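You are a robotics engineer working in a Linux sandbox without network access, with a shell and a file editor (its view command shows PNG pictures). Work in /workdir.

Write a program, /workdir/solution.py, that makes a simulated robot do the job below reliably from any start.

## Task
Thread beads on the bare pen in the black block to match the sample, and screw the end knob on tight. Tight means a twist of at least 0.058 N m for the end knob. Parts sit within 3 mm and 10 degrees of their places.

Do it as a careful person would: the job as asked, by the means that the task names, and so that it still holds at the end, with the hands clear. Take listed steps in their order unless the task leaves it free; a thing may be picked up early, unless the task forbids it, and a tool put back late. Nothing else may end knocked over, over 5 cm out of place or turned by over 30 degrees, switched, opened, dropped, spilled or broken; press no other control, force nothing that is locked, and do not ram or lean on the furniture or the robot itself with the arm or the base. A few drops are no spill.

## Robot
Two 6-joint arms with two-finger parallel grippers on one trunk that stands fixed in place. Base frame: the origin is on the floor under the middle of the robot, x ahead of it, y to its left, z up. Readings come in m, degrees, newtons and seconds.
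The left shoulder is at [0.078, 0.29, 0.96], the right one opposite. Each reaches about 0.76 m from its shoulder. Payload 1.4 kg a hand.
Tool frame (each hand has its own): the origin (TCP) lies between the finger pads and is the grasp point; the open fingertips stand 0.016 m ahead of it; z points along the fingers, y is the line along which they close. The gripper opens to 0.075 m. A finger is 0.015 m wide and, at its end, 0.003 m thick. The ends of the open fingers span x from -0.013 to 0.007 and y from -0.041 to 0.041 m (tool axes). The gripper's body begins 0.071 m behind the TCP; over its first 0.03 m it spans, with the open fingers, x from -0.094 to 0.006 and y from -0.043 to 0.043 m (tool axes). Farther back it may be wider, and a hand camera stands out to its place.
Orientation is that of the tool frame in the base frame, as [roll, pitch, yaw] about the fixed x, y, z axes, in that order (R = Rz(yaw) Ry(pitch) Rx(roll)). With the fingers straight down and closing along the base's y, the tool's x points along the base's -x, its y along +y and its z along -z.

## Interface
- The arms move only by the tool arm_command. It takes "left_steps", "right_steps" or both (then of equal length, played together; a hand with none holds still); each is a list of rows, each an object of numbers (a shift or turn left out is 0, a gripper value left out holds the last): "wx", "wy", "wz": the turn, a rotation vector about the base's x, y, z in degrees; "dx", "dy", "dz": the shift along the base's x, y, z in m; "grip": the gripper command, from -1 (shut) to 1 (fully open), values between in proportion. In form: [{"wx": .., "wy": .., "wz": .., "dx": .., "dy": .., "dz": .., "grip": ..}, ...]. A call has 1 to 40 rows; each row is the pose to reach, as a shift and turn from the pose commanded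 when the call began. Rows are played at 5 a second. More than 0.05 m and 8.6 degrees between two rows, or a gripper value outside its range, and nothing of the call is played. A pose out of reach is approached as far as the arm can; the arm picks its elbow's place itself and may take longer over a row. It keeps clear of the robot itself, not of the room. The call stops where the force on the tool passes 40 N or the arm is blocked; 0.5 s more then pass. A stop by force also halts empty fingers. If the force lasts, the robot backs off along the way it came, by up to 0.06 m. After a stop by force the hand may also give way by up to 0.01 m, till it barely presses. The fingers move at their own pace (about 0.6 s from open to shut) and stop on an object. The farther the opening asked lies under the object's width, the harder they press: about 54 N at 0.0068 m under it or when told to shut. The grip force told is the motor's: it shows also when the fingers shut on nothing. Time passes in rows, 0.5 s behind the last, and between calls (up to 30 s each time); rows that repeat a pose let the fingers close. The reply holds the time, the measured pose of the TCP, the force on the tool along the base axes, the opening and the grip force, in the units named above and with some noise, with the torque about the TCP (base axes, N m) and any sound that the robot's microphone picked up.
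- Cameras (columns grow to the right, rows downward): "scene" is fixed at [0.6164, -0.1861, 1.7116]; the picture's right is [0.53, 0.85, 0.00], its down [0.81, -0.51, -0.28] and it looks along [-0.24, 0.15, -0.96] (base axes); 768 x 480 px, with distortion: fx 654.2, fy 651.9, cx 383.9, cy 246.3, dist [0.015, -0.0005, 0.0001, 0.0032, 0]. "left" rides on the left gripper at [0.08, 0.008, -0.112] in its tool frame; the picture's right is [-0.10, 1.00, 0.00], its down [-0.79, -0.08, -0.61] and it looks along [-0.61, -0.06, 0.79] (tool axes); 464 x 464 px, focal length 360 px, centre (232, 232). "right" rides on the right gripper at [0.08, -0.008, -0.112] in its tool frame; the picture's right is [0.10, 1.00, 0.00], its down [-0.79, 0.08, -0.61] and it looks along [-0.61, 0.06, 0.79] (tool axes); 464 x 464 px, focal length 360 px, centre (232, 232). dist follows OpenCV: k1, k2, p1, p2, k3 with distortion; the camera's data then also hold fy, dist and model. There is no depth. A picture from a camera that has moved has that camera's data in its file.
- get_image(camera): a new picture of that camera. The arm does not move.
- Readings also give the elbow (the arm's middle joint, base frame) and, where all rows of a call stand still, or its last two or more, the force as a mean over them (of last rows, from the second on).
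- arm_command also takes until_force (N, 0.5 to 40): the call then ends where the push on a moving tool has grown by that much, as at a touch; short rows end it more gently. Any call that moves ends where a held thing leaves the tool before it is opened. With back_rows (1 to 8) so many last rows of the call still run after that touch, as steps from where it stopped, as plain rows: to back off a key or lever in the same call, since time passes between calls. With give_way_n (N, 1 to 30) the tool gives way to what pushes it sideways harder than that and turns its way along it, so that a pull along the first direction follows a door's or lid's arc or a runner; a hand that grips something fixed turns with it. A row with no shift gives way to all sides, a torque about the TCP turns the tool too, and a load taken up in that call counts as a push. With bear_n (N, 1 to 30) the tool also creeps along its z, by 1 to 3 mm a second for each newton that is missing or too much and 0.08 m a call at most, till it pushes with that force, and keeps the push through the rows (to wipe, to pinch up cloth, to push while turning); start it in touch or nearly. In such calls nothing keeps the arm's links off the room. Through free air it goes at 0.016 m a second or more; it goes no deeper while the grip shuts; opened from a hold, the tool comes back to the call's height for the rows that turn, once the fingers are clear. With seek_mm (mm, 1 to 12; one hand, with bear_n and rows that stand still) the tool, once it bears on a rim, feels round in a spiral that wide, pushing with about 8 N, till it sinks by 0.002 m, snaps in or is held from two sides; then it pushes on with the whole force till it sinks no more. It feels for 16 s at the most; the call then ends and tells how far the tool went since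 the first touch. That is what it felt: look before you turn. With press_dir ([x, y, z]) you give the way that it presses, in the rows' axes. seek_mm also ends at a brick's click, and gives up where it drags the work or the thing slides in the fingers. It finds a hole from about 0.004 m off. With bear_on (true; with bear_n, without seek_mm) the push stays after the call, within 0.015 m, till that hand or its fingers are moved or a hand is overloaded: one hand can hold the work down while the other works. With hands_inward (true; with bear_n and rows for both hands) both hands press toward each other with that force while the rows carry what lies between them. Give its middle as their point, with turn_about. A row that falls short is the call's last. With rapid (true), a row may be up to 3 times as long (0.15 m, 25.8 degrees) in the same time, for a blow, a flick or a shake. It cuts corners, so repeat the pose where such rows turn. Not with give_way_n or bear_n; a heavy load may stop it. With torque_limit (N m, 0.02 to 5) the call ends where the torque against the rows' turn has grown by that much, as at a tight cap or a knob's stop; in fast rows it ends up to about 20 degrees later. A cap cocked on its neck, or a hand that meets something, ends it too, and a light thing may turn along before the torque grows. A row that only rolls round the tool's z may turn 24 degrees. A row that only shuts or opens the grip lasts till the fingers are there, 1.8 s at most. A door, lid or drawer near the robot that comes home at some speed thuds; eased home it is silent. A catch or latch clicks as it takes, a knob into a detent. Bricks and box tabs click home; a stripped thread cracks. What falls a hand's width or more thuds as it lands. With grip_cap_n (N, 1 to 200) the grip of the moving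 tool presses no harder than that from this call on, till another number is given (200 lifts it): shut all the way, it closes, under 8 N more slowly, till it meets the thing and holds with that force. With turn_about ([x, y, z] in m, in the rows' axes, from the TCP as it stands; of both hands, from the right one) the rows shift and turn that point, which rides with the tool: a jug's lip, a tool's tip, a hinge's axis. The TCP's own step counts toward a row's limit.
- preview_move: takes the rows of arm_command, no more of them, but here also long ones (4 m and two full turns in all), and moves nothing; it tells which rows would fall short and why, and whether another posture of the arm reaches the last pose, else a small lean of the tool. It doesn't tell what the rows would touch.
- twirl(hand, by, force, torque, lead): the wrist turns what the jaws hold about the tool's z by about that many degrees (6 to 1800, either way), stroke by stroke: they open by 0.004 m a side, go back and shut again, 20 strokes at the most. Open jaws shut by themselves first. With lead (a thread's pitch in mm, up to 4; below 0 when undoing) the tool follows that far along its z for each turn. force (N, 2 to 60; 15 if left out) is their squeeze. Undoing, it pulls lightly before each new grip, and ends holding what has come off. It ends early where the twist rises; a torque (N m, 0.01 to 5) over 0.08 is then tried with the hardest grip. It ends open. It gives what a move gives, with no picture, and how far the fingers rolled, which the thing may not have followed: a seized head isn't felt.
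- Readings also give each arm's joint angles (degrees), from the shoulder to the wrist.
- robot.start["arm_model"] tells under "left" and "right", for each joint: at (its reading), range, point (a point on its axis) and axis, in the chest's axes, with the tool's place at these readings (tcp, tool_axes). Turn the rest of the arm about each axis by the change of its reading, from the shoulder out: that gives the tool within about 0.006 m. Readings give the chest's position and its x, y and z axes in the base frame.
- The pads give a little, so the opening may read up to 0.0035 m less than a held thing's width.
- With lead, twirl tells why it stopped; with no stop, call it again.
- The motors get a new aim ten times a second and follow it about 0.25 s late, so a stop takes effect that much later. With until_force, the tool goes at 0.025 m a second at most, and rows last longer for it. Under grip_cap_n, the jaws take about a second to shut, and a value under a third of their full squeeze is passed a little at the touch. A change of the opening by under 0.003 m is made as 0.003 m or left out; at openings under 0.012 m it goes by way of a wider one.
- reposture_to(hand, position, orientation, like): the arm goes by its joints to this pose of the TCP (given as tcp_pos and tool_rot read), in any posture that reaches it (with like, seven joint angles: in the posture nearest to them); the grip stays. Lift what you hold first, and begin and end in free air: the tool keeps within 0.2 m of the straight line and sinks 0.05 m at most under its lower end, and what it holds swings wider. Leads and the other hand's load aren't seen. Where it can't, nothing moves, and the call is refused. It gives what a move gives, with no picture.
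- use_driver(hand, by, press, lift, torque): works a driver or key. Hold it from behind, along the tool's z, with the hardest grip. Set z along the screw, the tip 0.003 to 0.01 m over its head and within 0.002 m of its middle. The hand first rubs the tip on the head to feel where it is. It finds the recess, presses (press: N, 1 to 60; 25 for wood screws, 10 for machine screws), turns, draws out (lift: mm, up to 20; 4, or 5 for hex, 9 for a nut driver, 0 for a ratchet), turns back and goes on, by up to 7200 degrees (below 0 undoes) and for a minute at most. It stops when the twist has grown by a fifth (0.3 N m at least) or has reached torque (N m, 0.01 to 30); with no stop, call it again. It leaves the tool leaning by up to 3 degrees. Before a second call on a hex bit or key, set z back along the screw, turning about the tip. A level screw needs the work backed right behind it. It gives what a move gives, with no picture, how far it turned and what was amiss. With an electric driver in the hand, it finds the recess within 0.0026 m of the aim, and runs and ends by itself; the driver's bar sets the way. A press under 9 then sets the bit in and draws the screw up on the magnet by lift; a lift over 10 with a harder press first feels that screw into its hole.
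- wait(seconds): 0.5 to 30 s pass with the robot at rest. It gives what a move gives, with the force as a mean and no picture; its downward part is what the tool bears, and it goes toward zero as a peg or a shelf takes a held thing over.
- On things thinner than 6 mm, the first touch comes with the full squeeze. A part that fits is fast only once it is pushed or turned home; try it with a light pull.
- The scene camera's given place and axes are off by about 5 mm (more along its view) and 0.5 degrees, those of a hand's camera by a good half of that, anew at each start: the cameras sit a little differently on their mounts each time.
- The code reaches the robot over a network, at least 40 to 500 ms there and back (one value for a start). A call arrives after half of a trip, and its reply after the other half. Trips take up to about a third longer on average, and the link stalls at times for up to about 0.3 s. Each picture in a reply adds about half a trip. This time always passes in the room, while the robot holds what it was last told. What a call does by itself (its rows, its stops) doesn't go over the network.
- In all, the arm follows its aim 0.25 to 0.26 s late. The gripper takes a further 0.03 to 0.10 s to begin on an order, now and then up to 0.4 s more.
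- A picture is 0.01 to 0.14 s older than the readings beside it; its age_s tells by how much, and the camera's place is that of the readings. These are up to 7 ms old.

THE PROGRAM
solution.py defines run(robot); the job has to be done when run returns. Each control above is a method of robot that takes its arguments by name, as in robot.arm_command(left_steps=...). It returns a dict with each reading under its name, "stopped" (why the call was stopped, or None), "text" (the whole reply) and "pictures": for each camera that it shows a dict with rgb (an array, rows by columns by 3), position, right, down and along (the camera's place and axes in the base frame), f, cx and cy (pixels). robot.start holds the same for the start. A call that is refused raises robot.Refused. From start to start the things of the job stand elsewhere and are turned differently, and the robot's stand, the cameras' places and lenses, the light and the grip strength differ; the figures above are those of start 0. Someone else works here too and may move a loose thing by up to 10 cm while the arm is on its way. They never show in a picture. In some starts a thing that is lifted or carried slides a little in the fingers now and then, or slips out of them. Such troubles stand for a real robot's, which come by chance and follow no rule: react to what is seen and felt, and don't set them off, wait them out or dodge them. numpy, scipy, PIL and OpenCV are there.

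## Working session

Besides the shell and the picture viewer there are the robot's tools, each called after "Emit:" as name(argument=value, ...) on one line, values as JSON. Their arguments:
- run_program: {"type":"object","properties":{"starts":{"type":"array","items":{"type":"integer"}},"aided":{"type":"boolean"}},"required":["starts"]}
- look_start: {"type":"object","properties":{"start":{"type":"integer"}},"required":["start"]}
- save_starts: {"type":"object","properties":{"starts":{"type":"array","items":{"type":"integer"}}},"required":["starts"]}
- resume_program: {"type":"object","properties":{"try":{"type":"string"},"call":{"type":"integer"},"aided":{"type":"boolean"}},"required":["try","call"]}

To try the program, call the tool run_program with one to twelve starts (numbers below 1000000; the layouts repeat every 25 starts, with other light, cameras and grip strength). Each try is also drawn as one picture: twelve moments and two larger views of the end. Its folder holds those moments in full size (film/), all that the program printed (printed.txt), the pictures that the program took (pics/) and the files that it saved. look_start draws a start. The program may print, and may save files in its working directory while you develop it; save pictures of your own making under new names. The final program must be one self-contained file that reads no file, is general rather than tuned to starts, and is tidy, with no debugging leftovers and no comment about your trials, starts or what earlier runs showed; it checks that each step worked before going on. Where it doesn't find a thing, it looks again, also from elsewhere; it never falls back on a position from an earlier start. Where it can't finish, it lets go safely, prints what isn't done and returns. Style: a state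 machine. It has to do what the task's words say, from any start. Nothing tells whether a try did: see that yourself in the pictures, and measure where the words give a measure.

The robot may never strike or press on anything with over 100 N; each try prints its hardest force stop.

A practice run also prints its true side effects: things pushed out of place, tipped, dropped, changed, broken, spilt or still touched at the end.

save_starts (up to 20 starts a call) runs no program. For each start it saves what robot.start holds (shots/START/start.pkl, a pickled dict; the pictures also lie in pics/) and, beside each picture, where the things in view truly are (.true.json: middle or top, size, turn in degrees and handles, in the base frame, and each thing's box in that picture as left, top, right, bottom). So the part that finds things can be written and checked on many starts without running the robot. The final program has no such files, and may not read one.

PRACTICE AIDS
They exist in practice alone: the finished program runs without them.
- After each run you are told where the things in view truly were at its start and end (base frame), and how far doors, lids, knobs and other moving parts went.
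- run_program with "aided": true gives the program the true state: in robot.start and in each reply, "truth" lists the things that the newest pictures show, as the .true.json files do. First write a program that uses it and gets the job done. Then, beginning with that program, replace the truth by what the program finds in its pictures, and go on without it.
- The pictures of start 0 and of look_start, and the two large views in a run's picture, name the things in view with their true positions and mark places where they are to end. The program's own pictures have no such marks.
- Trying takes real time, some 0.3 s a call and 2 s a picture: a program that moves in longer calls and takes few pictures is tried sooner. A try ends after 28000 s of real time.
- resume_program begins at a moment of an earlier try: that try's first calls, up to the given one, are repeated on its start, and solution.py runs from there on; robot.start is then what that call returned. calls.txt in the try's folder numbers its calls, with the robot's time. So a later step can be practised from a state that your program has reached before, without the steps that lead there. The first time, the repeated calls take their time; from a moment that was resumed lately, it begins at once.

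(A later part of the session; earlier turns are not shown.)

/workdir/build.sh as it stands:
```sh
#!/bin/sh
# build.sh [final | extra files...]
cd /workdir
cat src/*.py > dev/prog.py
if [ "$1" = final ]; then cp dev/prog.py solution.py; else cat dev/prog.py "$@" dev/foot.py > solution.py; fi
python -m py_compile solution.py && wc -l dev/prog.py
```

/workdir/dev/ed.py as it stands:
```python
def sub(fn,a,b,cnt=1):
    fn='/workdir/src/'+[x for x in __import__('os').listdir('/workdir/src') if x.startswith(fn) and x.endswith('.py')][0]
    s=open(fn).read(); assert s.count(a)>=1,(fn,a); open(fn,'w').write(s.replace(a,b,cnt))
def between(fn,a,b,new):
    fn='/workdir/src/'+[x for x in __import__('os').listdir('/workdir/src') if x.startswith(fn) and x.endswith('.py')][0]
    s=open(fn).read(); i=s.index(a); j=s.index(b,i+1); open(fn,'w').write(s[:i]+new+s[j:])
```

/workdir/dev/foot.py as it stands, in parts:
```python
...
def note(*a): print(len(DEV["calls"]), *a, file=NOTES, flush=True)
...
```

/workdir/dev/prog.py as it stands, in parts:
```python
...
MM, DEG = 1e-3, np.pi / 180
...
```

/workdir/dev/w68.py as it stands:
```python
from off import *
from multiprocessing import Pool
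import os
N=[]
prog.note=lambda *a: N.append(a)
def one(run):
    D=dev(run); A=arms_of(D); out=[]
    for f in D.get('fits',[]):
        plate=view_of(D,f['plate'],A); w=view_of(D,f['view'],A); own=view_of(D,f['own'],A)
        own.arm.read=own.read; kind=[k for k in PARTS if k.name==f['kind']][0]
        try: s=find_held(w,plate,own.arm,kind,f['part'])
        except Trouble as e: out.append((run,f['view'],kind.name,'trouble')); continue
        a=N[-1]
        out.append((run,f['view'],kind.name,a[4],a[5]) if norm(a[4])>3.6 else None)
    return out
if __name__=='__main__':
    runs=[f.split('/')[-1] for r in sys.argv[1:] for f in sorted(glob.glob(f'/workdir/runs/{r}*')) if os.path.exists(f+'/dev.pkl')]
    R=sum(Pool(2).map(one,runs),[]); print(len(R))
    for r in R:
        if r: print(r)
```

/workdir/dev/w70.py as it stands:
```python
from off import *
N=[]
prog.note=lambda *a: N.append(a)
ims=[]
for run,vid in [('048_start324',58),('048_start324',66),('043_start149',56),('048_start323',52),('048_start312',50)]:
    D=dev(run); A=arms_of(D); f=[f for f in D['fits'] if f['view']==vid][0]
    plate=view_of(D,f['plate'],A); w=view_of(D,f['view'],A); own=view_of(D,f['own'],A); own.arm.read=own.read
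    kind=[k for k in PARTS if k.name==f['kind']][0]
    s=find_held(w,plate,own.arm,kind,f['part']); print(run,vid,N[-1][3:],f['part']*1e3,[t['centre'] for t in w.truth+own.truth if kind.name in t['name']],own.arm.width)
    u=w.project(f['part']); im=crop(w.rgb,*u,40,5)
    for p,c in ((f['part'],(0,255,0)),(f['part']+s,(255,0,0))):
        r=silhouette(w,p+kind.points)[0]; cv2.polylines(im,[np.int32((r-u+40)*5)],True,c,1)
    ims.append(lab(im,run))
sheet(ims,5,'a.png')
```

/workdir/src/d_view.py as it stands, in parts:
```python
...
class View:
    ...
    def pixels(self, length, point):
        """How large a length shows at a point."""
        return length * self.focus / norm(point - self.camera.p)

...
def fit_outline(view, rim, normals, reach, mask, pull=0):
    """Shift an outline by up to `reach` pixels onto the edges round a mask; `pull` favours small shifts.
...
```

View /workdir/dev/a.png

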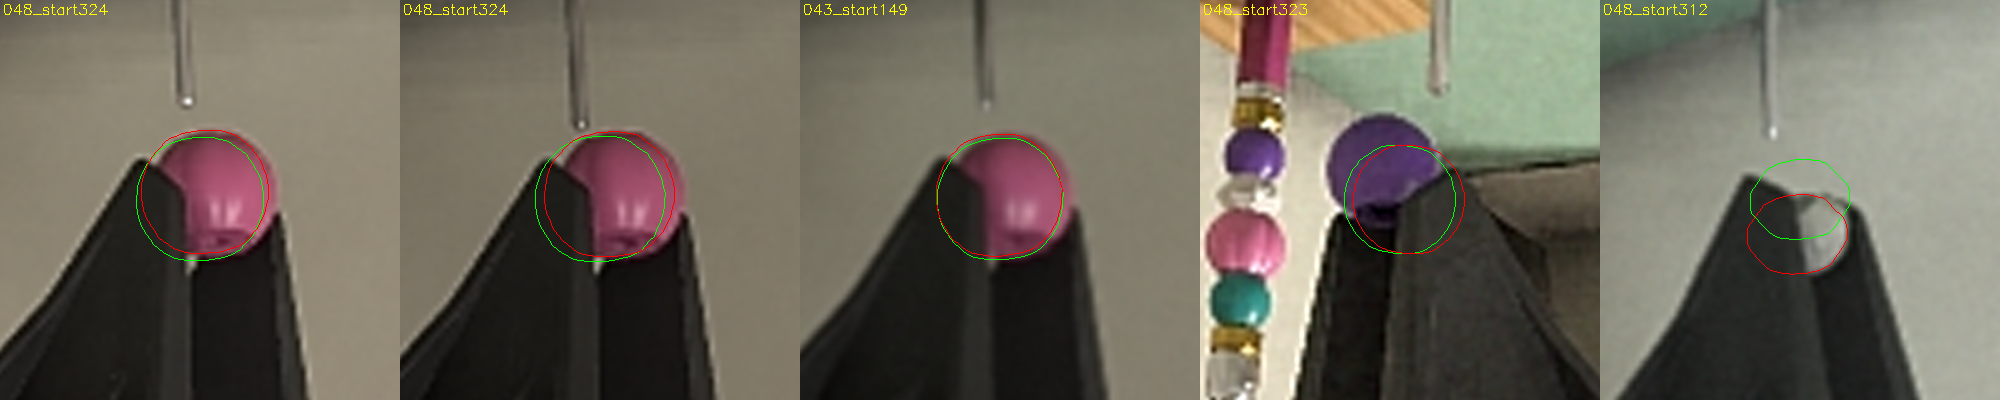

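```bash
cd /workdir/dev && cat > e26.py <<'E'
from ed import *
between('d','''    fit, wide = [fit_outline''','''    note("  ", view.id, "part"''','''    fit, wide = [fit_outline(view, rim[shows] + hand.pixel, out[shows], view.pixels(reach, part), mask, pull)
                 for reach, pull in ((4 * MM, 0.25), (10 * MM, 0))]
    if wide.share > fit.share + 0.3:    # it has slid in the fingers
        fit = wide
''')
E
python3 e26.py; cd ..; ./build.sh; cd dev;  python3 w68.py 048 045 043 039 035 | head -30 | cut -c1-150; python3 w70.py | cut -c1-120
```

```text
1675 dev/prog.py
1114
('048_start312', 50, 'white', array([-0.61, -0.19,  5.22]), '0.96 0.81')
('048_start312', 54, 'white', array([-0.27, -0.08,  5.32]), '0.96 0.84')
('048_start312', 56, 'white', array([-0.68, -0.21,  5.3 ]), '0.96 0.81')
('048_start324', 58, 'pink', array([ 3.24,  1.71, -6.31]), '0.75 0.77')
('048_start324', 60, 'pink', array([ 3.19,  1.73, -6.25]), '0.81 0.79')
('048_start324', 62, 'pink', array([ 4.71,  2.56, -4.75]), '0.83 0.76')
('048_start324', 64, 'pink', array([ 3.23,  1.76, -6.86]), '0.82 0.71')
('048_start324', 66, 'pink', array([ 4.73,  2.56, -4.7 ]), '0.81 0.74')
('043_start149', 56, 'pink', array([ 2.51,  1.3 , -6.8 ]), '0.75 0.79')
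('043_start149', 58, 'pink', array([ 2.47,  1.31, -6.38]), '0.78 0.79')
('043_start149', 60, 'pink', array([ 2.67,  1.42, -6.37]), '0.85 0.79')
048_start324 58 (array([-2.36, -1.24,  4.33]), array([ 3.24,  1.71, -6.31]), '0.75 0.77') [ 439.65 -287.54  913.07] [[0.
048_start324 66 (array([-1.56, -0.84,  4.88]), array([ 4.73,  2.56, -4.7 ]), '0.81 0.74') [ 438.96 -282.13  911.32] [[0.
043_start149 56 (array([-2.45, -1.27,  5.57]), array([ 2.51,  1.3 , -6.8 ]), '0.75 0.79') [ 439.75 -288.63  912.31] [[0.
048_start323 52 (array([-1.03,  0.61,  0.51]), array([-0.09,  0.05, -0.67]), '1.00 0.30') [559.75 111.61 914.47] [[0.564
048_start312 50 (array([-1.06, -0.34,  1.38]), array([-0.61, -0.19,  5.22]), '0.96 0.81') [ 428.21 -282.15  908.79] [[0.
```

View /workdir/dev/a.png

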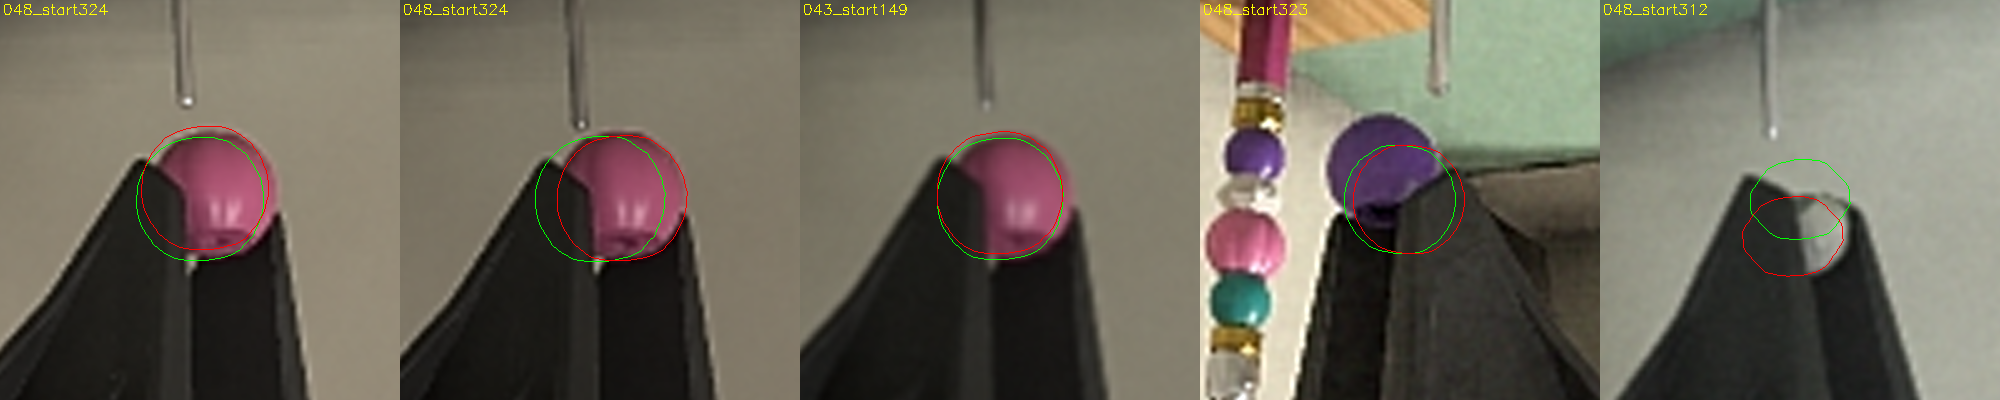

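```bash
cd /workdir; wc -l src/*; cat build.sh; ls runs | tail -5
```

```text
  101 src/a_head.py
  200 src/b_arm.py
  184 src/c_rig.py
  342 src/d_view.py
   75 src/e_calibrate.py
   94 src/f_ground.py
  679 src/g_job.py
 1675 total
#!/bin/sh
# build.sh [final | extra files...]
cd /workdir
cat src/*.py > dev/prog.py
if [ "$1" = final ]; then cp dev/prog.py solution.py; else cat dev/prog.py "$@" dev/foot.py > solution.py; fi
python -m py_compile solution.py && wc -l dev/prog.py
048_start323
048_start324
048_start327
048_start335
049_start322
```

```bash
cd /workdir; cat src/g_job.py
```

```text
# ---------------------------------------------------------------- the job

# Survey views: ahead of and beside the work's middle (m), the hand's swing and tilt (degrees).
SIGHTS = [(-0.06, -0.22, 0, 10), (0.08, -0.22, 30, 20), (0.18, -0.08, 15, 12), (-0.10, -0.05, -20, 5),
          (0.06, 0, 25, 30), (0.19, 0.03, -10, 12), (-0.02, 0, 0, 18), (0.08, 0.18, -35, 20),
          (-0.08, 0.16, 10, 10), (0.01, 0.08, -45, 25)]
# A picking hand's tilt and swing (degrees); the fine ones serve only where no usual one does.
USUAL = list(product((-30, -20, -10, 10, 20, 25, 30, 35, 40, 45, 48, 51, 54), range(-120, 121, 10)))
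FINE = list(product([*range(-35, 0, 5), *range(5, 40, 5), *range(40, 55, 2)], range(-120, 121, 5)))
ABOVE = 55 * MM * UP                                            # from where it looks at its part
DRAW = 40 * MM                                                  # how far a part out of reach is drawn nearer
TRIALS = np.array([0, 0, 0.9, -0.9, 0, 1.5, -1.5]) * MM         # lengthwise offsets of the tries at the rod
Grasp = namedtuple("Grasp", "arm azimuth tilt opening")
Post = namedtuple("Post", "cost azimuth pose balls")            # a place to watch a pen from
Threading = namedtuple("Threading", "cost azimuth watch")


def strain(q):
    """A cost that grows as the arm stretches, which makes it less precise."""
    return max(0, 65 - q[2] / DEG) / 10 + max(0, 38 - q[2] / DEG) / 2


def tower(place):
    return [np.r_[place[:2], height, 13 * MM] for height in np.arange(COLLAR - 25 * MM, TIP + 5 * MM, 10 * MM)]


def grip_point(kind, tilt):
    """Where a part's middle lies in the tool frame when the fingertips reach round its foot."""
    lowest = np.array([-1.5 * MM * np.sign(tilt), 0, max(1.6 * MM, 0.32 * kind.half) - kind.half])
    return hand_pose(lowest, 0, tilt, CORNER if tilt > 0 else HEEL).local(np.zeros(3))


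class Job:
    """The state machine: each state is a method that returns the next one."""

    TRIES = 7                           # at one step
    TURNS = 9                           # of the knob at the most
    MARGIN = 0.035                      # N m, several times the error of a measured twist

    def __init__(self, robot):
        self.rig = Rig(robot)
        self.arms, self.ground = self.rig.arms, self.rig.ground
        self.things = []                # the loose parts, the best seen first
        self.pen = self.tip = self.sample = None
        self.order, self.done = [], 0
        self.posts, self.ways, self.tried = {}, {}, []
        self.thing = self.grasp = self.held = None
        self.in_doubt = False           # whether the next part may be on the rod already
        self.twists = []                # read at the end of each stroke on the knob
        self.turned = self.surplus = 0.0        # the sums of the strokes' angles and of their twists beyond TIGHT
        self.verified = False
        self.failures, self.searches = Counter(), 0

    def run(self):
        state = self.survey
        while state:
            try:
                state = state()
            except (Trouble, self.rig.robot.Refused) as trouble:
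                print(f"{state.__name__}: {trouble}")
                self.failures[state.__name__, self.done] += 1
                spent = self.failures[state.__name__, self.done] >= self.TRIES
                state = self.finish if spent else self.recover

    @property
    def kind(self):
        return self.order[self.done]

    @property
    def needed(self):
        """How many parts like the next one are still to be threaded."""
        return self.order[self.done:].count(self.kind)

    @property
    def tight(self):
        return self.surplus > self.MARGIN

    @property
    def seat(self):
        """The height of the top of what is threaded."""
        return COLLAR + sum(2 * kind.half for kind in self.order[:self.done])

    def rest(self, number):
        """Where the middle of a part belongs."""
        tops = np.cumsum([2 * kind.half for kind in self.order])
        return flat(self.pen) + (COLLAR + tops[number] - self.order[number].half) * UP

    @property
    def foot(self):
        """The point about which the pen leans in its socket."""
        return flat(self.pen) + (TABLE + 6 * MM) * UP

    # ------------------------------------------------------------ looking around

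    def survey(self):
        """Look over the table from many poses, calibrate the arms and find everything."""
        views = []
        for arm in self.arms:
            self.rig.anchor(arm)
            for bearing in (50, 25, -5):
                self.rig.travel(arm, arm.home(bearing * DEG), OPEN)
                views.append(self.rig.look(arm))
        self.ground.carve(views, self.arms)
        self.ground.solid[:] = False
        self.ground.measure()
        beads = [found[0].place for kind in BEADS[1:] if (found := gather(spot(views, kind), kind, 45, least=2))]
        if not beads:
            raise Trouble("no beads in view")
        views += self.look_around(flat(np.mean(beads, axis=0)) + TABLE * UP, SIGHTS)
        for arm in self.arms:
            find_fingertips(arm, [view for view in views if view.arm is arm])
        for view in views:
            view.place()
        calibrate(self.arms, views)
        self.ground.clear()
        self.update_things(views)
        return self.read_sample

    def look_around(self, middle, sights):
        ahead, views = unit(flat(middle)), []
        for arm in self.arms:
            self.rig.park(self.rig.other(arm))
            for far, beside, swing, tilt in sights:
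                target = middle + far * ahead + beside * arm.inward * np.cross(UP, ahead)
                pose = self.overview(arm, target, swing * DEG * arm.inward, tilt * DEG)
                if pose is not None:
                    self.rig.travel(arm, pose, OPEN)
                    views.append(self.rig.look(arm))
        return views

    def overview(self, arm, target, swing, tilt):
        """A high pose that looks at a target, as near to the given swing and tilt as there is room."""
        changes = sorted(product(range(-75, 76, 15), range(0, 41, 5)), key=lambda c: abs(c[0]) + 3 * c[1])
        for more_swing, more_tilt in np.radians(changes):
            angles = arm.bearing(target) + swing + more_swing, tilt + more_tilt
            near = arm.facing(target, *angles, 0)
            pose = arm.facing(target, *angles, (near.at(CORNER)[2] - CRUISE - 0.02) / (near.R @ GAZE)[2])
            q = arm.solve(pose)
            if (q is not None and arm.distance(pose.p) > 0.19 and self.rig.gap(arm, q, OPEN) > 0.05
                    and self.ground.room(arm.balls(q, OPEN), self.rig.towers) > 0.04):
                return pose
        return None

    def update_things(self, views):
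        """Take the pen, the sample, the loose parts and the obstacles from new views."""
        things = take_stock(views)
        for barrel in [thing for thing in things if thing.kind is BARREL][1::-1]:
            top = np.array([flat(barrel.place) + 22 * MM * heading(a) + (TABLE + BLOCK) * UP for a in range(6)])
            colour = np.median([sample(s.view.colour, s.view.project(top)[None]) for s in barrel.sightings], axis=(0, 1, 2))
            if WOOD.likeness(colour) > 0.5:
                self.sample = barrel.place
            elif colour[2] < -0.6 and (self.pen is None or norm(barrel.place - self.pen) > 4 * MM):
                self.pen, self.tip = barrel.place, flat(barrel.place) + TIP * UP
        if self.pen is None or self.sample is None:
            raise Trouble("the bare pen or the sample is not in view")
        fresh = [Thing(thing.kind, thing.place) for thing in things if thing.kind in PARTS and norm(thing.place - self.pen) < 0.45]
        self.things = fresh + [old for old in self.things if seen_empty(views, old.place) == 0
                               and all(norm(old.place - new.place) > 0.02 for new in fresh)]
        self.rig.towers = tower(self.pen) + tower(self.sample)
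        self.ground.carve(views, self.arms)
        self.ground.forget([self.pen, self.sample], self.things)
        self.ground.measure()
        self.posts, self.ways = {arm: self.find_posts(arm, self.pen, TIP - 30 * MM) for arm in self.arms}, {}

    def find_posts(self, arm, place, height):
        """The poses from which an arm's camera sees a pen from the side, the best first."""
        target, posts = flat(place) + height * UP, []
        for distance, swing in product((0.25, 0.29, 0.33, 0.38, 0.44), np.radians(range(-100, 101, 5))):
            azimuth = arm.bearing(place) + swing
            for tilt in np.radians([40, 33]):
                pose = arm.facing(target, azimuth, tilt, distance)
                q = arm.solve(pose)
                if q is not None and self.in_sight(pose.times(arm.mount()).p, target):
                    balls = arm.balls(q, OPEN)
                    if self.ground.room(balls, self.rig.towers) > 0.015 and arm.distance(pose.p) > 0.17:
                        posts.append(Post(12 * (distance - 0.25) + 0.1 * abs(swing) + strain(q), azimuth, pose, balls))
                        break
        return sorted(posts, key=lambda post: post.cost)

    def side_views(self, place, count):
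        """Close views of a pen from different sides."""
        views, azimuths = [], []
        for arm in sorted(self.arms, key=lambda each: each.distance(place)):
            self.rig.park(self.rig.other(arm))
            for post in self.find_posts(arm, place, COLLAR + 30 * MM) if len(views) < count else []:
                if len(views) < count and all(abs(wrap(post.azimuth - azimuth)) > 27 * DEG for azimuth in azimuths):
                    self.rig.travel(arm, post.pose, OPEN)
                    views.append(self.rig.look(arm))
                    azimuths.append(post.azimuth)
        if not views:
            raise Trouble("no pose gives a side view")
        return views

    def in_sight(self, eye, target):
        """Whether the other pen stands neither before nor behind the one that is looked at."""
        side = unit(np.cross(UP, target - eye))
        return max(abs(side @ (place - eye)) for place in (self.pen, self.sample)) > 0.035

    def read_pen(self, place, count):
        """The beads on a finished pen from the collar up, or None if they are not clear."""
        views = self.side_views(place, count)
        for view in views:
            barrel = trace(view, BARREL, place, view.pixels(10 * MM, place))
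            view.camera = view.camera.moved(place - view.on_plane(barrel.pixel, place))
        kinds, scores = zip(*read_stack(views, place))
        note("  stack", [(k.name, round(s, 2)) for k, s in zip(kinds, scores)])
        return list(kinds) if min(scores) > 0.3 else None

    def read_sample(self):
        beads = self.read_pen(self.sample, 2 + self.failures["read_sample", 0])
        if beads is None:
            raise Trouble("the sample's beads are not clear")
        self.order = beads + [KNOB]
        print("sample:", ", ".join(kind.name for kind in self.order))
        return self.choose

    def search(self):
        """Look over the table again, each time from other poses."""
        self.searches += 1
        wider = 1 + 0.15 * self.failures["choose", self.done]
        sights = np.array(SIGHTS[self.searches % 2::2]) * [wider, wider, 1, 1]
        sights += np.random.default_rng(self.searches).uniform(-1, 1, sights.shape) * [0.03, 0.03, 15, 3]
        self.update_things(self.look_around(flat(self.pen) * 0.9 + TABLE * UP, sights))
        return self.inspect if self.in_doubt else self.pending

    @property
    def pending(self):
        """The state that begins the first step that is not done."""
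        if not self.order:
            return self.read_sample
        return self.choose if self.done < len(self.order) else self.verify if self.tight else self.screw

    def seated(self, view, number, lift=0.0):
        """How far from its nominal place a view shows a threaded bead, or None if it is not there."""
        kind, rest = self.order[number], self.rest(number) + lift * UP
        place = view.on_plane(trace(view, kind, rest, view.pixels(8 * MM, rest)).pixel, rest)
        note("  seated", view.id, kind.name, (place - rest) * 1e3, "%.2f" % match([view], kind, place))
        return place - rest if match([view], kind, place) > 0.3 and abs(place - rest)[2] < 5 * MM else None

    def inspect(self):
        """See whether the part that left the fingers got onto the pen."""
        loose = sum(thing.kind is self.kind for thing in self.things)
        self.in_doubt = False
        if loose >= self.needed:
            return self.choose
        if self.kind is KNOB or all(self.seated(view, self.done) is not None for view in self.side_views(self.pen, 2)):
            return self.advance
        return self.choose

    def verify(self):
        """Compare the finished pen with the sample."""
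        if self.read_pen(self.pen, 2 + self.failures["verify", self.done]) != self.order[:-1]:
            raise Trouble("the pen does not look like the sample")
        self.verified = True
        return self.finish

    # ------------------------------------------------------------ picking

    def choose(self):
        """Choose the next part, the arm and the hand's direction; the less well seen spares come last."""
        things = [thing for thing in self.things if thing.kind is self.kind]
        if not things:
            raise Trouble(f"no {self.kind.name} is in view")
        for choice, angles, least in ((things[:self.needed], USUAL, 3 * MM), (things, FINE, -6 * MM)):
            plans = [(cost + self.afterwards(grasp) + 60 * (rank >= self.needed), grasp, thing)
                     for rank, thing in enumerate(choice) for cost, grasp in self.grasps(thing, angles, least)]
            for _, grasp, thing in sorted(plans, key=lambda plan: plan[0]):
                arm, azimuth, tilt, opening = grasp
                if self.rig.can_descend(arm, hand_pose(thing.place, azimuth, tilt, grip_point(thing.kind, tilt)), opening):
                    self.grasp, self.thing = grasp, thing
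                    note("  chose", self.thing.place * 1e3, self.grasp.arm.name, (self.grasp.azimuth - self.grasp.arm.bearing(self.thing.place)) / DEG, self.grasp.tilt / DEG, self.grasp.opening * 1e3)
                    self.tried.append(grasp)
                    return self.pick
        self.thing = things[self.failures["rake", self.done] % len(things)]
        return self.rake

    def afterwards(self, grasp):
        """The cost of what follows from a grasp; one that cannot thread has to put its part down."""
        way = self.threading(grasp.arm, grasp.tilt)
        repeats = sum(each.arm is grasp.arm and abs(each.azimuth - grasp.azimuth) < 15 * DEG for each in self.tried)
        return 3 * repeats + (way.cost if way else 20)

    def obstacles(self, but=None):
        """Balls that cover the pens and the loose parts."""
        return self.rig.towers + [np.r_[thing.place, thing.kind.radius] for thing in self.things if thing is not but]
< truncated lines 286-405 >
...m.balls(q, AJAR), tower(self.sample)) < 12 * MM:
            return None
        return q

    def threading(self, arm, tilt):
        """The hand's azimuth over the pen and a pose from which the other hand can watch."""
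        key = arm, tilt, self.done, self.failures["align", self.done]
        if key not in self.ways:
            self.ways[key] = self.plan_threading(arm, tilt) if tilt > 19 * DEG else None
        return self.ways[key]

    def plan_threading(self, arm, tilt):
        offset, ways = grip_point(self.kind, tilt), []
        wanted = (135 + 5 * (self.failures["align", self.done] % 3)) * DEG
        for swing in range(-30, 71, 10):
            azimuth = arm.bearing(self.pen) + swing * DEG * arm.inward
            path = [self.over_pen(arm, azimuth, tilt, height, offset) for height in (TIP + 0.04, TIP + 0.01, self.seat)]
            if all(q is not None for q in path):
                busy = np.vstack([arm.balls(q, AJAR) for q in path])
                for post in self.posts[self.rig.other(arm)]:
                    error = abs(abs(wrap(azimuth - post.azimuth)) - wanted)
                    if error < 18 * DEG:
                        cost = abs(swing - 22) / 40 + strain(path[1]) + post.cost + (error / (9 * DEG)) ** 2
                        ways.append((cost, azimuth, post, busy))
        for cost, azimuth, post, busy in sorted(ways, key=lambda way: way[0]):
            if gap_between(post.balls, busy) > 0.03:
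                return Threading(cost, azimuth, post.pose)
        return None

    def rod_offset(self, views):
        """How far across some like views the rod's tip lies from the pen's axis, and how much higher.

        The top bead narrows the search, since edges behind the rod can look like it.
        """
        side = views[0].across(self.tip)
        bead = self.seated(views[0], self.done - 1) if self.done else None
        if bead is None and self.kind is KNOB:
            raise Trouble("the top bead is not in its place")
        guess, reach = (np.zeros(3), 9 * MM) if bead is None else (bead, 1.2 * MM + 0.03 * (TIP - self.seat))
        offset, clear = find_rod(views, self.foot, self.tip + flat(guess), self.seat + 2 * MM, reach)
        note("  ", views[-1].id, "rod %.1f %.3f" % ((guess @ side + offset) * 1e3, clear))
        if clear > 0.01:
            return guess + offset * side
        if bead is None:
            raise Trouble(f"the {views[0].arm.name} camera does not show the rod")
        return guess

    def measure(self, plate):
        """Where the held part has to go to sit on the rod's tip, as both cameras see it.

        The plate is the watching camera's picture from before the part came down.
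        """
        arm, kind = self.grasp.arm, self.kind
        own, watch = self.rig.look(arm), self.rig.look(plate.arm)
        DEV.setdefault("fits", []).append(dict(view=watch.id, own=own.id, plate=plate.id, part=arm.pose.at(self.held), kind=kind.name, tip=self.tip, seat=self.seat, done=self.done))
        shift, rod = find_held(watch, plate, arm, kind, arm.pose.at(self.held)), self.rod_offset([plate, watch])
        sides = np.array([own.across(self.tip), plate.across(self.tip)])
        offsets = np.sum(sides * [self.rod_offset([own]), rod - shift], axis=1)
        level = np.r_[np.linalg.solve(sides[:, :2], offsets), 0]
        height = plate.on_plane(plate.project(self.tip + rod - shift), self.tip + level)[2] if rod[2] else TIP
        return flat(self.tip) + level + (height + kind.half) * UP

    def align(self):
        """Carry the part over the rod and line it up with the tip."""
        arm, tilt = self.grasp.arm, self.grasp.tilt
        way, watcher = self.threading(arm, tilt), self.rig.other(arm)
        if way is None:
            raise Trouble("there is no room over the pen")
        note("  thread", (way.azimuth - arm.bearing(self.pen)) / DEG, wrap(way.azimuth - azimuth_of(way.watch.R[:, 2])) / DEG, way.cost, norm(way.watch.times(watcher.mount()).p - self.tip))
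        self.rig.park(watcher)
        self.rig.travel(arm, hand_pose(self.tip + 40 * MM * UP, way.azimuth, tilt, self.held))
        self.rig.travel(watcher, way.watch, OPEN)
        plate, trial = self.rig.look(watcher), TRIALS[self.failures["align", self.done]] * heading(way.azimuth)
        target, targets = self.tip + self.kind.half * UP, []
        for tolerance in [3 * MM] + [0.4 * MM] * 6:
            self.check_hold()
            self.rig.hover(arm, self.held, target, 11 * MM if self.kind is KNOB else 7 * MM, tolerance)
            targets.append(self.measure(plate) + trial)
            target = np.median(targets[-3:], axis=0)
            miss = target - arm.crossing(self.held, target[2])
            note("  miss %.2f" % (norm(miss) * 1e3), (targets[-1] - self.tip) * 1e3)
            if norm(miss) < 0.5 * MM and norm(flat(targets[-1] - target)) < 1 * MM:
                self.set_on_rod(target[2])
                return self.lower
        raise Trouble("the part does not line up with the rod")

    def set_on_rod(self, height):
        """Sink the part past the height at which the rod's tip would stop it."""
        arm, knob = self.grasp.arm, self.kind is KNOB
        self.in_doubt = True
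        self.rig.sink(arm, self.held, height - (7 * MM if knob else 12 * MM))
        note("  sunk", (arm.pose.at(self.held) - flat(self.tip) - height * UP) * 1e3)
        if not (self.knob_caught(height) if knob else arm.pose.at(self.held)[2] < height - 7.5 * MM):
            self.in_doubt = False
            raise Trouble(f"the {self.kind.name} did not go onto the rod")

    def knob_caught(self, height):
        """Try the knob with a pull to over the height at which it meets the tip: the pen has to follow."""
        arm = self.grasp.arm
        pull = max(0, height + 8 * MM - arm.pose.at(self.held)[2])
        self.rig.follow(arm, self.rig.line(arm, arm.pose, arm.pose.moved(pull * UP)))
        lift = arm.pose.at(self.held)[2] - height + 4 * MM
        note("  deep %.1f" % (lift * 1e3))
        if self.seated(self.rig.look(arm), self.done - 1, lift) is None:
            return False
        self.rig.sink(arm, self.held, height - 7 * MM)
        return True

    def lower(self):
        """Take the part down the rod, which stands the pen upright, and let go."""
        arm = self.grasp.arm
        start, place = arm.pose, arm.pose.at(self.held)
        height = min(place[2], self.rest(self.done)[2] + 3 * MM)
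        end = flat(place + (self.foot - place) * (place[2] - height) / (place[2] - self.foot[2])) + height * UP
        if self.kind is KNOB:
            end = flat(self.pen) + (place[2] - 2 * MM) * UP
        self.held = None
        self.rig.follow(arm, self.rig.line(arm, start, start.moved(end - place)))
        self.let_go(arm)
        return self.confirm

    def let_go(self, arm):
        self.rig.grip(arm, min(arm.width + 12 * MM, OPEN))
        if self.grasp and arm is self.grasp.arm:
            self.held = None
        self.rig.rise(arm)

    def confirm(self):
        if self.kind is not KNOB and self.seated(self.rig.look(self.rig.other(self.grasp.arm)), self.done) is None:
            raise Trouble(f"the {self.kind.name} bead is not on the pen")
        return self.advance

    def advance(self):
        print(f"the {self.kind.name} is on the rod")
        self.done, self.tried, self.in_doubt = self.done + 1, [], False
        return self.pending

    # ------------------------------------------------------------ screwing

    def stroke_plan(self):
        """The arm, tilt and azimuths of the widest clockwise stroke round the pen."""
        plans = []
        for arm, tilt in product(self.arms, np.radians([40, 35, 45, 30, 50])):
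            azimuths = arm.bearing(self.pen) - np.radians(np.arange(-60, 61, 5))
            free = [all(self.over_pen(arm, azimuth, tilt, height, grip_point(KNOB, tilt)) is not None
                        for height in (TIP, TIP + 10 * MM)) for azimuth in azimuths]
            for first, count in product(range(len(azimuths)), (15, 13, 11, 9, 7)):
                if sum(free[first:first + count]) == count:
                    cost = -count + abs(first + count // 2 - 12) / 3 + abs(tilt / DEG - 40) / 5 + 5 * arm.distance(self.pen)
                    plans.append((cost, arm, tilt, azimuths[first:first + count]))
        if not plans:
            raise Trouble("there is no room to turn the knob")
        return min(plans, key=lambda plan: plan[0])[1:]

    def screw(self):
        """Turn the knob stroke by stroke until the wrist has clearly felt the twist asked for.

        A stroke begins with a light grip that slips on the seated knob. Only its last degrees are
        made with the full grip, pressing down so that the loose block stays put. The strokes are
        short once the knob resists, and the fingers reach lower if they have slid off its dome.
        """
        for each in self.arms:
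            self.rig.park(each)
        arm, tilt, azimuths = self.stroke_plan()
        note("  stroke", arm.name, tilt / DEG, (azimuths[[0, -1]] - arm.bearing(self.pen)) / DEG)
        offset = grip_point(KNOB, tilt)
        knob = self.rest(-1) - 0.5 * MM * self.failures["screw", self.done] * UP
        self.rig.travel(arm, hand_pose(knob + 20 * MM * UP, azimuths[0], tilt, offset), AJAR)
        if self.seated(self.rig.look(arm), len(self.order) - 2) is None:
            raise Trouble("the pen is not where it was")

        def swing(angles, lift, lead=0):
            poses = [hand_pose(knob + lift * UP, angle, tilt, offset) for angle in angles]
            self.rig.follow(arm, [self.rig.joints(arm, pose) + lead for pose in poses])

        stroke, sag = azimuths, 0.0     # the hand sags while the fingers shut
        while self.turned < self.TURNS * 2 * np.pi and not self.tight:
            self.rig.land(arm, offset, knob + sag * UP, 2 * MM, 1.2 * MM)
            self.rig.grip(arm, 0, 14)
            note("  grip", (arm.pose.at(offset) - knob) * 1e3, arm.width * 1e3, DEV['calls'][-1][2][arm.name + '_grasp_force'])
            if not 11 * MM < arm.width < 16 * MM:
                self.done -= arm.width < 8 * MM
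                raise Trouble("the fingers do not hold the knob")
            sag += 0.3 * (knob - arm.pose.at(offset))[2]
            swing(stroke[1:-3], -3 * MM)
            self.rig.grip(arm, 0)
            press = arm.push(-3 * UP)
            swing(stroke[-3:], -2 * MM, press)
            self.turned += np.ptp(stroke)
            stroke = azimuths[-5:] if self.resists(arm) else azimuths
            note("stroke", len(self.twists), "twist %.3f" % (self.twists[-1] - np.median(self.twists)), (arm.pose.at(offset) - knob) * 1e3, arm.width * 1e3)
            self.rig.move(arm, [arm.aim - press])
            self.rig.grip(arm, AJAR)
            swing(stroke[::-1], 6 * MM)
        self.rig.rise(arm)
        return self.verify if self.tight else self.finish

    def resists(self, arm):
        """Whether the twist stands out from the wrist's friction in the other strokes; if so, measure it well."""
        self.twists.append(self.rig.mean_twist(arm, 3))
        friction = np.median(self.twists)
        if len(self.twists) < 6 or self.twists[-1] - friction < TIGHT / 2:
            return False
        twist = self.rig.mean_twist(arm, 16) - friction
        self.surplus += max(0, twist - TIGHT)
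        print(f"the knob's twist is {twist:.3f} N m")
        return twist > TIGHT / 2

    # ------------------------------------------------------------ troubles and the end

    def free_spots(self):
        """Places on the bare table, those within the easiest reach of both arms first."""
        places = [flat(self.pen) + TABLE * UP - distance * heading(azimuth_of(self.pen) + swing)
                  for distance, swing in product(np.arange(0.11, 0.3, 0.03), np.radians(range(-90, 91, 15)))]
        for place in sorted(places, key=lambda each: max(abs(arm.distance(each) - 0.4) for arm in self.arms)):
            if all(norm(place - thing.place) > 0.05 for thing in self.things) and self.ground.bare(place, 0.025):
                yield place

    def set_down(self):
        """Stand the held part on a free spot."""
        arm, tilt, others = self.grasp.arm, self.grasp.tilt, self.obstacles()
        for place, swing in product(self.free_spots(), np.radians([0, 25, -25])):
            place = place + self.kind.half * UP
            pose = hand_pose(place, arm.bearing(place) + swing, tilt, self.held)
            q = arm.solve(pose)
            if (q is not None and self.ground.room(arm.balls(q, AJAR) + [0, 0, 0.01, 0.01], others) > -1 * MM
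                    and self.rig.can_descend(arm, pose, AJAR)):
                self.rig.park(self.rig.other(arm))
                self.rig.travel(arm, pose.moved(8 * MM * UP))
                self.rig.sink(arm, self.held, place[2] - 2 * MM)
                self.things.insert(0, Thing(self.kind, flat(arm.pose.at(self.held)) + place[2] * UP))
                self.let_go(arm)
                return self.search if self.failures["align", self.done] else self.choose
        raise Trouble("there is no free spot on the table")

    def holder(self):
        """The arm that carries a part, if one does."""
        return self.grasp.arm if self.held is not None and self.holding() else None

    def recover(self):
        """Get the hands clear, then try again or look at how things stand."""
        holder = self.holder()
        if holder and self.kind is KNOB and norm(holder.pose.at(self.held) - self.tip) < 0.03:
            self.rig.anchor(holder)
            if self.knob_caught(TIP + KNOB.half):
                return self.lower
        for arm in self.arms:
            self.rig.anchor(arm)
            if arm is not holder:
                self.rig.grip(arm, max(AJAR, arm.width))
            self.rig.rise(arm)
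        if holder:
            return self.set_down if self.failures["align", self.done] % 3 == 0 else self.align
        self.held = None
        return self.search if self.posts else self.survey

    def finish(self):
        """Put down what is still held, clear the hands and tell how far the job got."""
        for arm in self.arms:
            try:
                self.rig.anchor(arm)
                if arm is self.holder():
                    self.rig.rise(arm)
                    self.set_down()
                self.let_go(arm)
                self.rig.park(arm)
            except (Trouble, self.rig.robot.Refused) as trouble:
                print(f"finish: {trouble}")
        left = [f"threading the {kind.name}" for kind in self.order[self.done:]] if self.order else ["threading"]
        left += ["tightening the knob"] * (not self.tight) + ["the check against the sample"] * (not self.verified)
        print("not done: " + ", ".join(left) if left else "done: the beads match the sample and the knob is tight")


def run(robot):
    Job(robot).run()
```

```bash
cd /workdir; sed -n 284,408p src/g_job.py
```

```text
        """Balls that cover the pens and the loose parts."""
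        return self.rig.towers + [np.r_[thing.place, thing.kind.radius] for thing in self.things if thing is not but]

    def grasps(self, thing, angles, least):
        """The ways to take a part that leave the hand at least so much room, each with its cost."""
        others = self.obstacles(but=thing)
        for arm, (tilt, swing) in product(self.arms, np.radians(angles)):
            azimuth = arm.bearing(thing.place) + swing
            pose = hand_pose(thing.place, azimuth, tilt, grip_point(thing.kind, tilt))
            q = arm.solve(pose, 2 * DEG)
            if q is None or not self.ground.shows(pose.times(arm.mount()).p + ABOVE, thing.place, others):
                continue
            for spare, penalty in ((21 * MM, 0), (11 * MM, 2)):
                opening = 2 * thing.kind.radius + spare
                room = self.ground.room(arm.balls(q, opening), others, int(thing.raised))
                if room > least:
                    cost = (abs(tilt / DEG - 36) + abs(swing / DEG) / 5) / 8 + strain(q) / 2 + penalty
                    yield cost + np.interp(room / MM, [-6, 3, 10], [35, 3.5, 0]), Grasp(arm, azimuth, tilt, opening)
                if room > 10 * MM:
                    break

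    def close_in(self, arm, pose, opening):
        """Go to above a pose at the chosen part, and return the hand's sighting of the part from there."""
        self.rig.park(self.rig.other(arm))
        self.rig.travel(arm, pose.moved(ABOVE), opening)
        self.things.remove(self.thing)
        seen = self.sight(arm, self.thing.place, 15 * MM)
        if seen.share < (0.2 if self.kind is KNOB else 0.6) or self.kind.oddness(seen.colour) > 1.3:
            raise Trouble(f"the {self.kind.name} is no longer where it was")
        return seen

    def pick(self):
        """Take the part under the hand's camera and lift it.

        A view from above and the height at which the fingertips touch down give the part's place;
        the flat view from between the fingers only centres it sideways.
        """
        arm, azimuth, tilt, opening = self.grasp
        offset = grip_point(self.kind, tilt)
        above = self.close_in(arm, hand_pose(self.thing.place, azimuth, tilt, offset), opening)
        place = above.view.at_height(above.pixel, self.thing.place[2])
        self.rig.land(arm, offset, place + 22 * MM * UP, 3 * MM, 3 * MM)
        self.rig.hover(arm, offset, place, 2.5 * MM, 2.5 * MM)
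        height = self.rig.touch_down(arm) + self.kind.half
        if abs(height - place[2]) > 6 * MM:
            raise Trouble("the fingertips meet something at another height than the part's foot")
        if height < place[2] + 3 * MM:              # or else the hand rests on a neighbour's edge
            place = above.view.at_height(above.pixel, height)
        close = self.sight(arm, place, 3 * MM)
        if close.share > 0.6:
            side = close.view.across(place)
            place += side * (side @ (close.view.on_plane(close.pixel, place) - place))
        self.rig.land(arm, offset, place, 1.3 * MM, 0.9 * MM)
        if norm(place - arm.pose.at(offset)) > 3 * MM:
            raise Trouble("the fingers do not get to the part")
        self.rig.grip(arm, 0)
        self.held = arm.pose.local(place) * [1, 0, 1]
        self.check_hold()
        self.rig.rise(arm)
        askew = arm.width < 2 * self.kind.radius - 2.4 * MM and len(self.tried) < 4
        return self.align if self.threading(arm, tilt) and not askew else self.set_down

    def rake_plan(self):
        """The arm, its roomiest pose and the point of its shut fingers that rests on the part's far side."""
        thing, plans = self.thing, []
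        arm = min(self.arms, key=lambda each: each.distance(thing.place))
        bearing, others = arm.bearing(thing.place), self.obstacles(but=thing)
        edge = thing.place + thing.kind.half * UP + 4 * MM * heading(bearing)
        for tilt, swing, side in product(np.radians(range(40, 61, 2)), np.radians(range(-30, 31, 5)), (1, -1)):
            offset = NAIL * [1, -side, 1]
            pose = hand_pose(edge, bearing + swing, tilt, offset, side * 90 * DEG)
            ends = [arm.solve(pose.moved(-way * heading(bearing)), 8 * DEG) for way in (0, DRAW)]
            if all(q is not None for q in ends):
                room = min(self.ground.room(arm.balls(q, 0), others) for q in ends)
                if room > 0:
                    plans.append((strain(ends[0]) + 0.5 * max(0, 12 - room / MM), pose, offset))
        for _, pose, offset in sorted(plans, key=lambda plan: plan[0]):
            if not thing.raised and self.rig.can_descend(arm, pose, 0):
                note("  rake", arm.name, _, arm.solve(pose) / DEG)
                return arm, pose, offset
        raise Trouble(f"the {self.kind.name} is out of reach")

    def rake(self):
        """Draw a part that no grasp reaches toward the robot, under the side of the shut fingers."""
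        arm, pose, offset = self.rake_plan()
        above = self.close_in(arm, pose, 0)
        place = above.view.at_height(above.pixel, self.thing.place[2])
        edge = pose.at(offset) + place - self.thing.place
        self.rig.land(arm, offset, edge + 22 * MM * UP, 3 * MM, 3 * MM)
        self.rig.hover(arm, offset, edge, 6 * MM, 2 * MM)
        self.rig.touch_down(arm)
        start, pressed = arm.pose, arm.pose.moved(-10 * MM * UP)
        way = -(DRAW + 10 * MM) * heading(arm.bearing(place))       # the pressing hand trails by the excess
        self.rig.follow(arm, self.rig.line(arm, pressed, pressed.moved(way)))
        self.things.insert(0, Thing(self.kind, place + flat(arm.pose.at(offset) - start.at(offset))))
        note("  raked", (arm.pose.at(offset) - start.at(offset)) * 1e3)
        self.rig.rise(arm)
        return self.choose

    def sight(self, arm, place, reach):
        """A hand's sighting of the next part within reach of a place."""
        view, kind = self.rig.look(arm), self.kind
        mask = np.maximum(view.standing(), np.maximum(view.mask(kind), 0.4 * (kind is KNOB)))
        seen = examine(view, kind, place, view.pixels(reach, place), mask)
        if reach > 5 * MM:
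            seen = examine(view, kind, view.at_height(seen.pixel, place[2]), 3, mask)
        note("  sight", view.id, kind.name, view.at_height(seen.pixel, place[2]) * 1e3, "%.2f %.2f" % (seen.share, kind.oddness(seen.colour)), seen.pixel - view.project(place))
        return seen

    def holding(self):
        return -1 * MM < 2 * self.kind.radius - self.grasp.arm.width < 4 * MM

    def check_hold(self):
        if not self.holding():
            raise Trouble(f"the fingers do not hold the {self.kind.name}")

    # ------------------------------------------------------------ threading

    def over_pen(self, arm, azimuth, tilt, height, offset):
        """The joints that hold a part on the pen's axis at a height, if there is room for the arm."""
        q = arm.solve(hand_pose(flat(self.pen) + height * UP, azimuth, tilt, offset))
        if q is None or self.ground.room(arm.balls(q, AJAR), tower(self.sample)) < 12 * MM:
            return None
        return q
```

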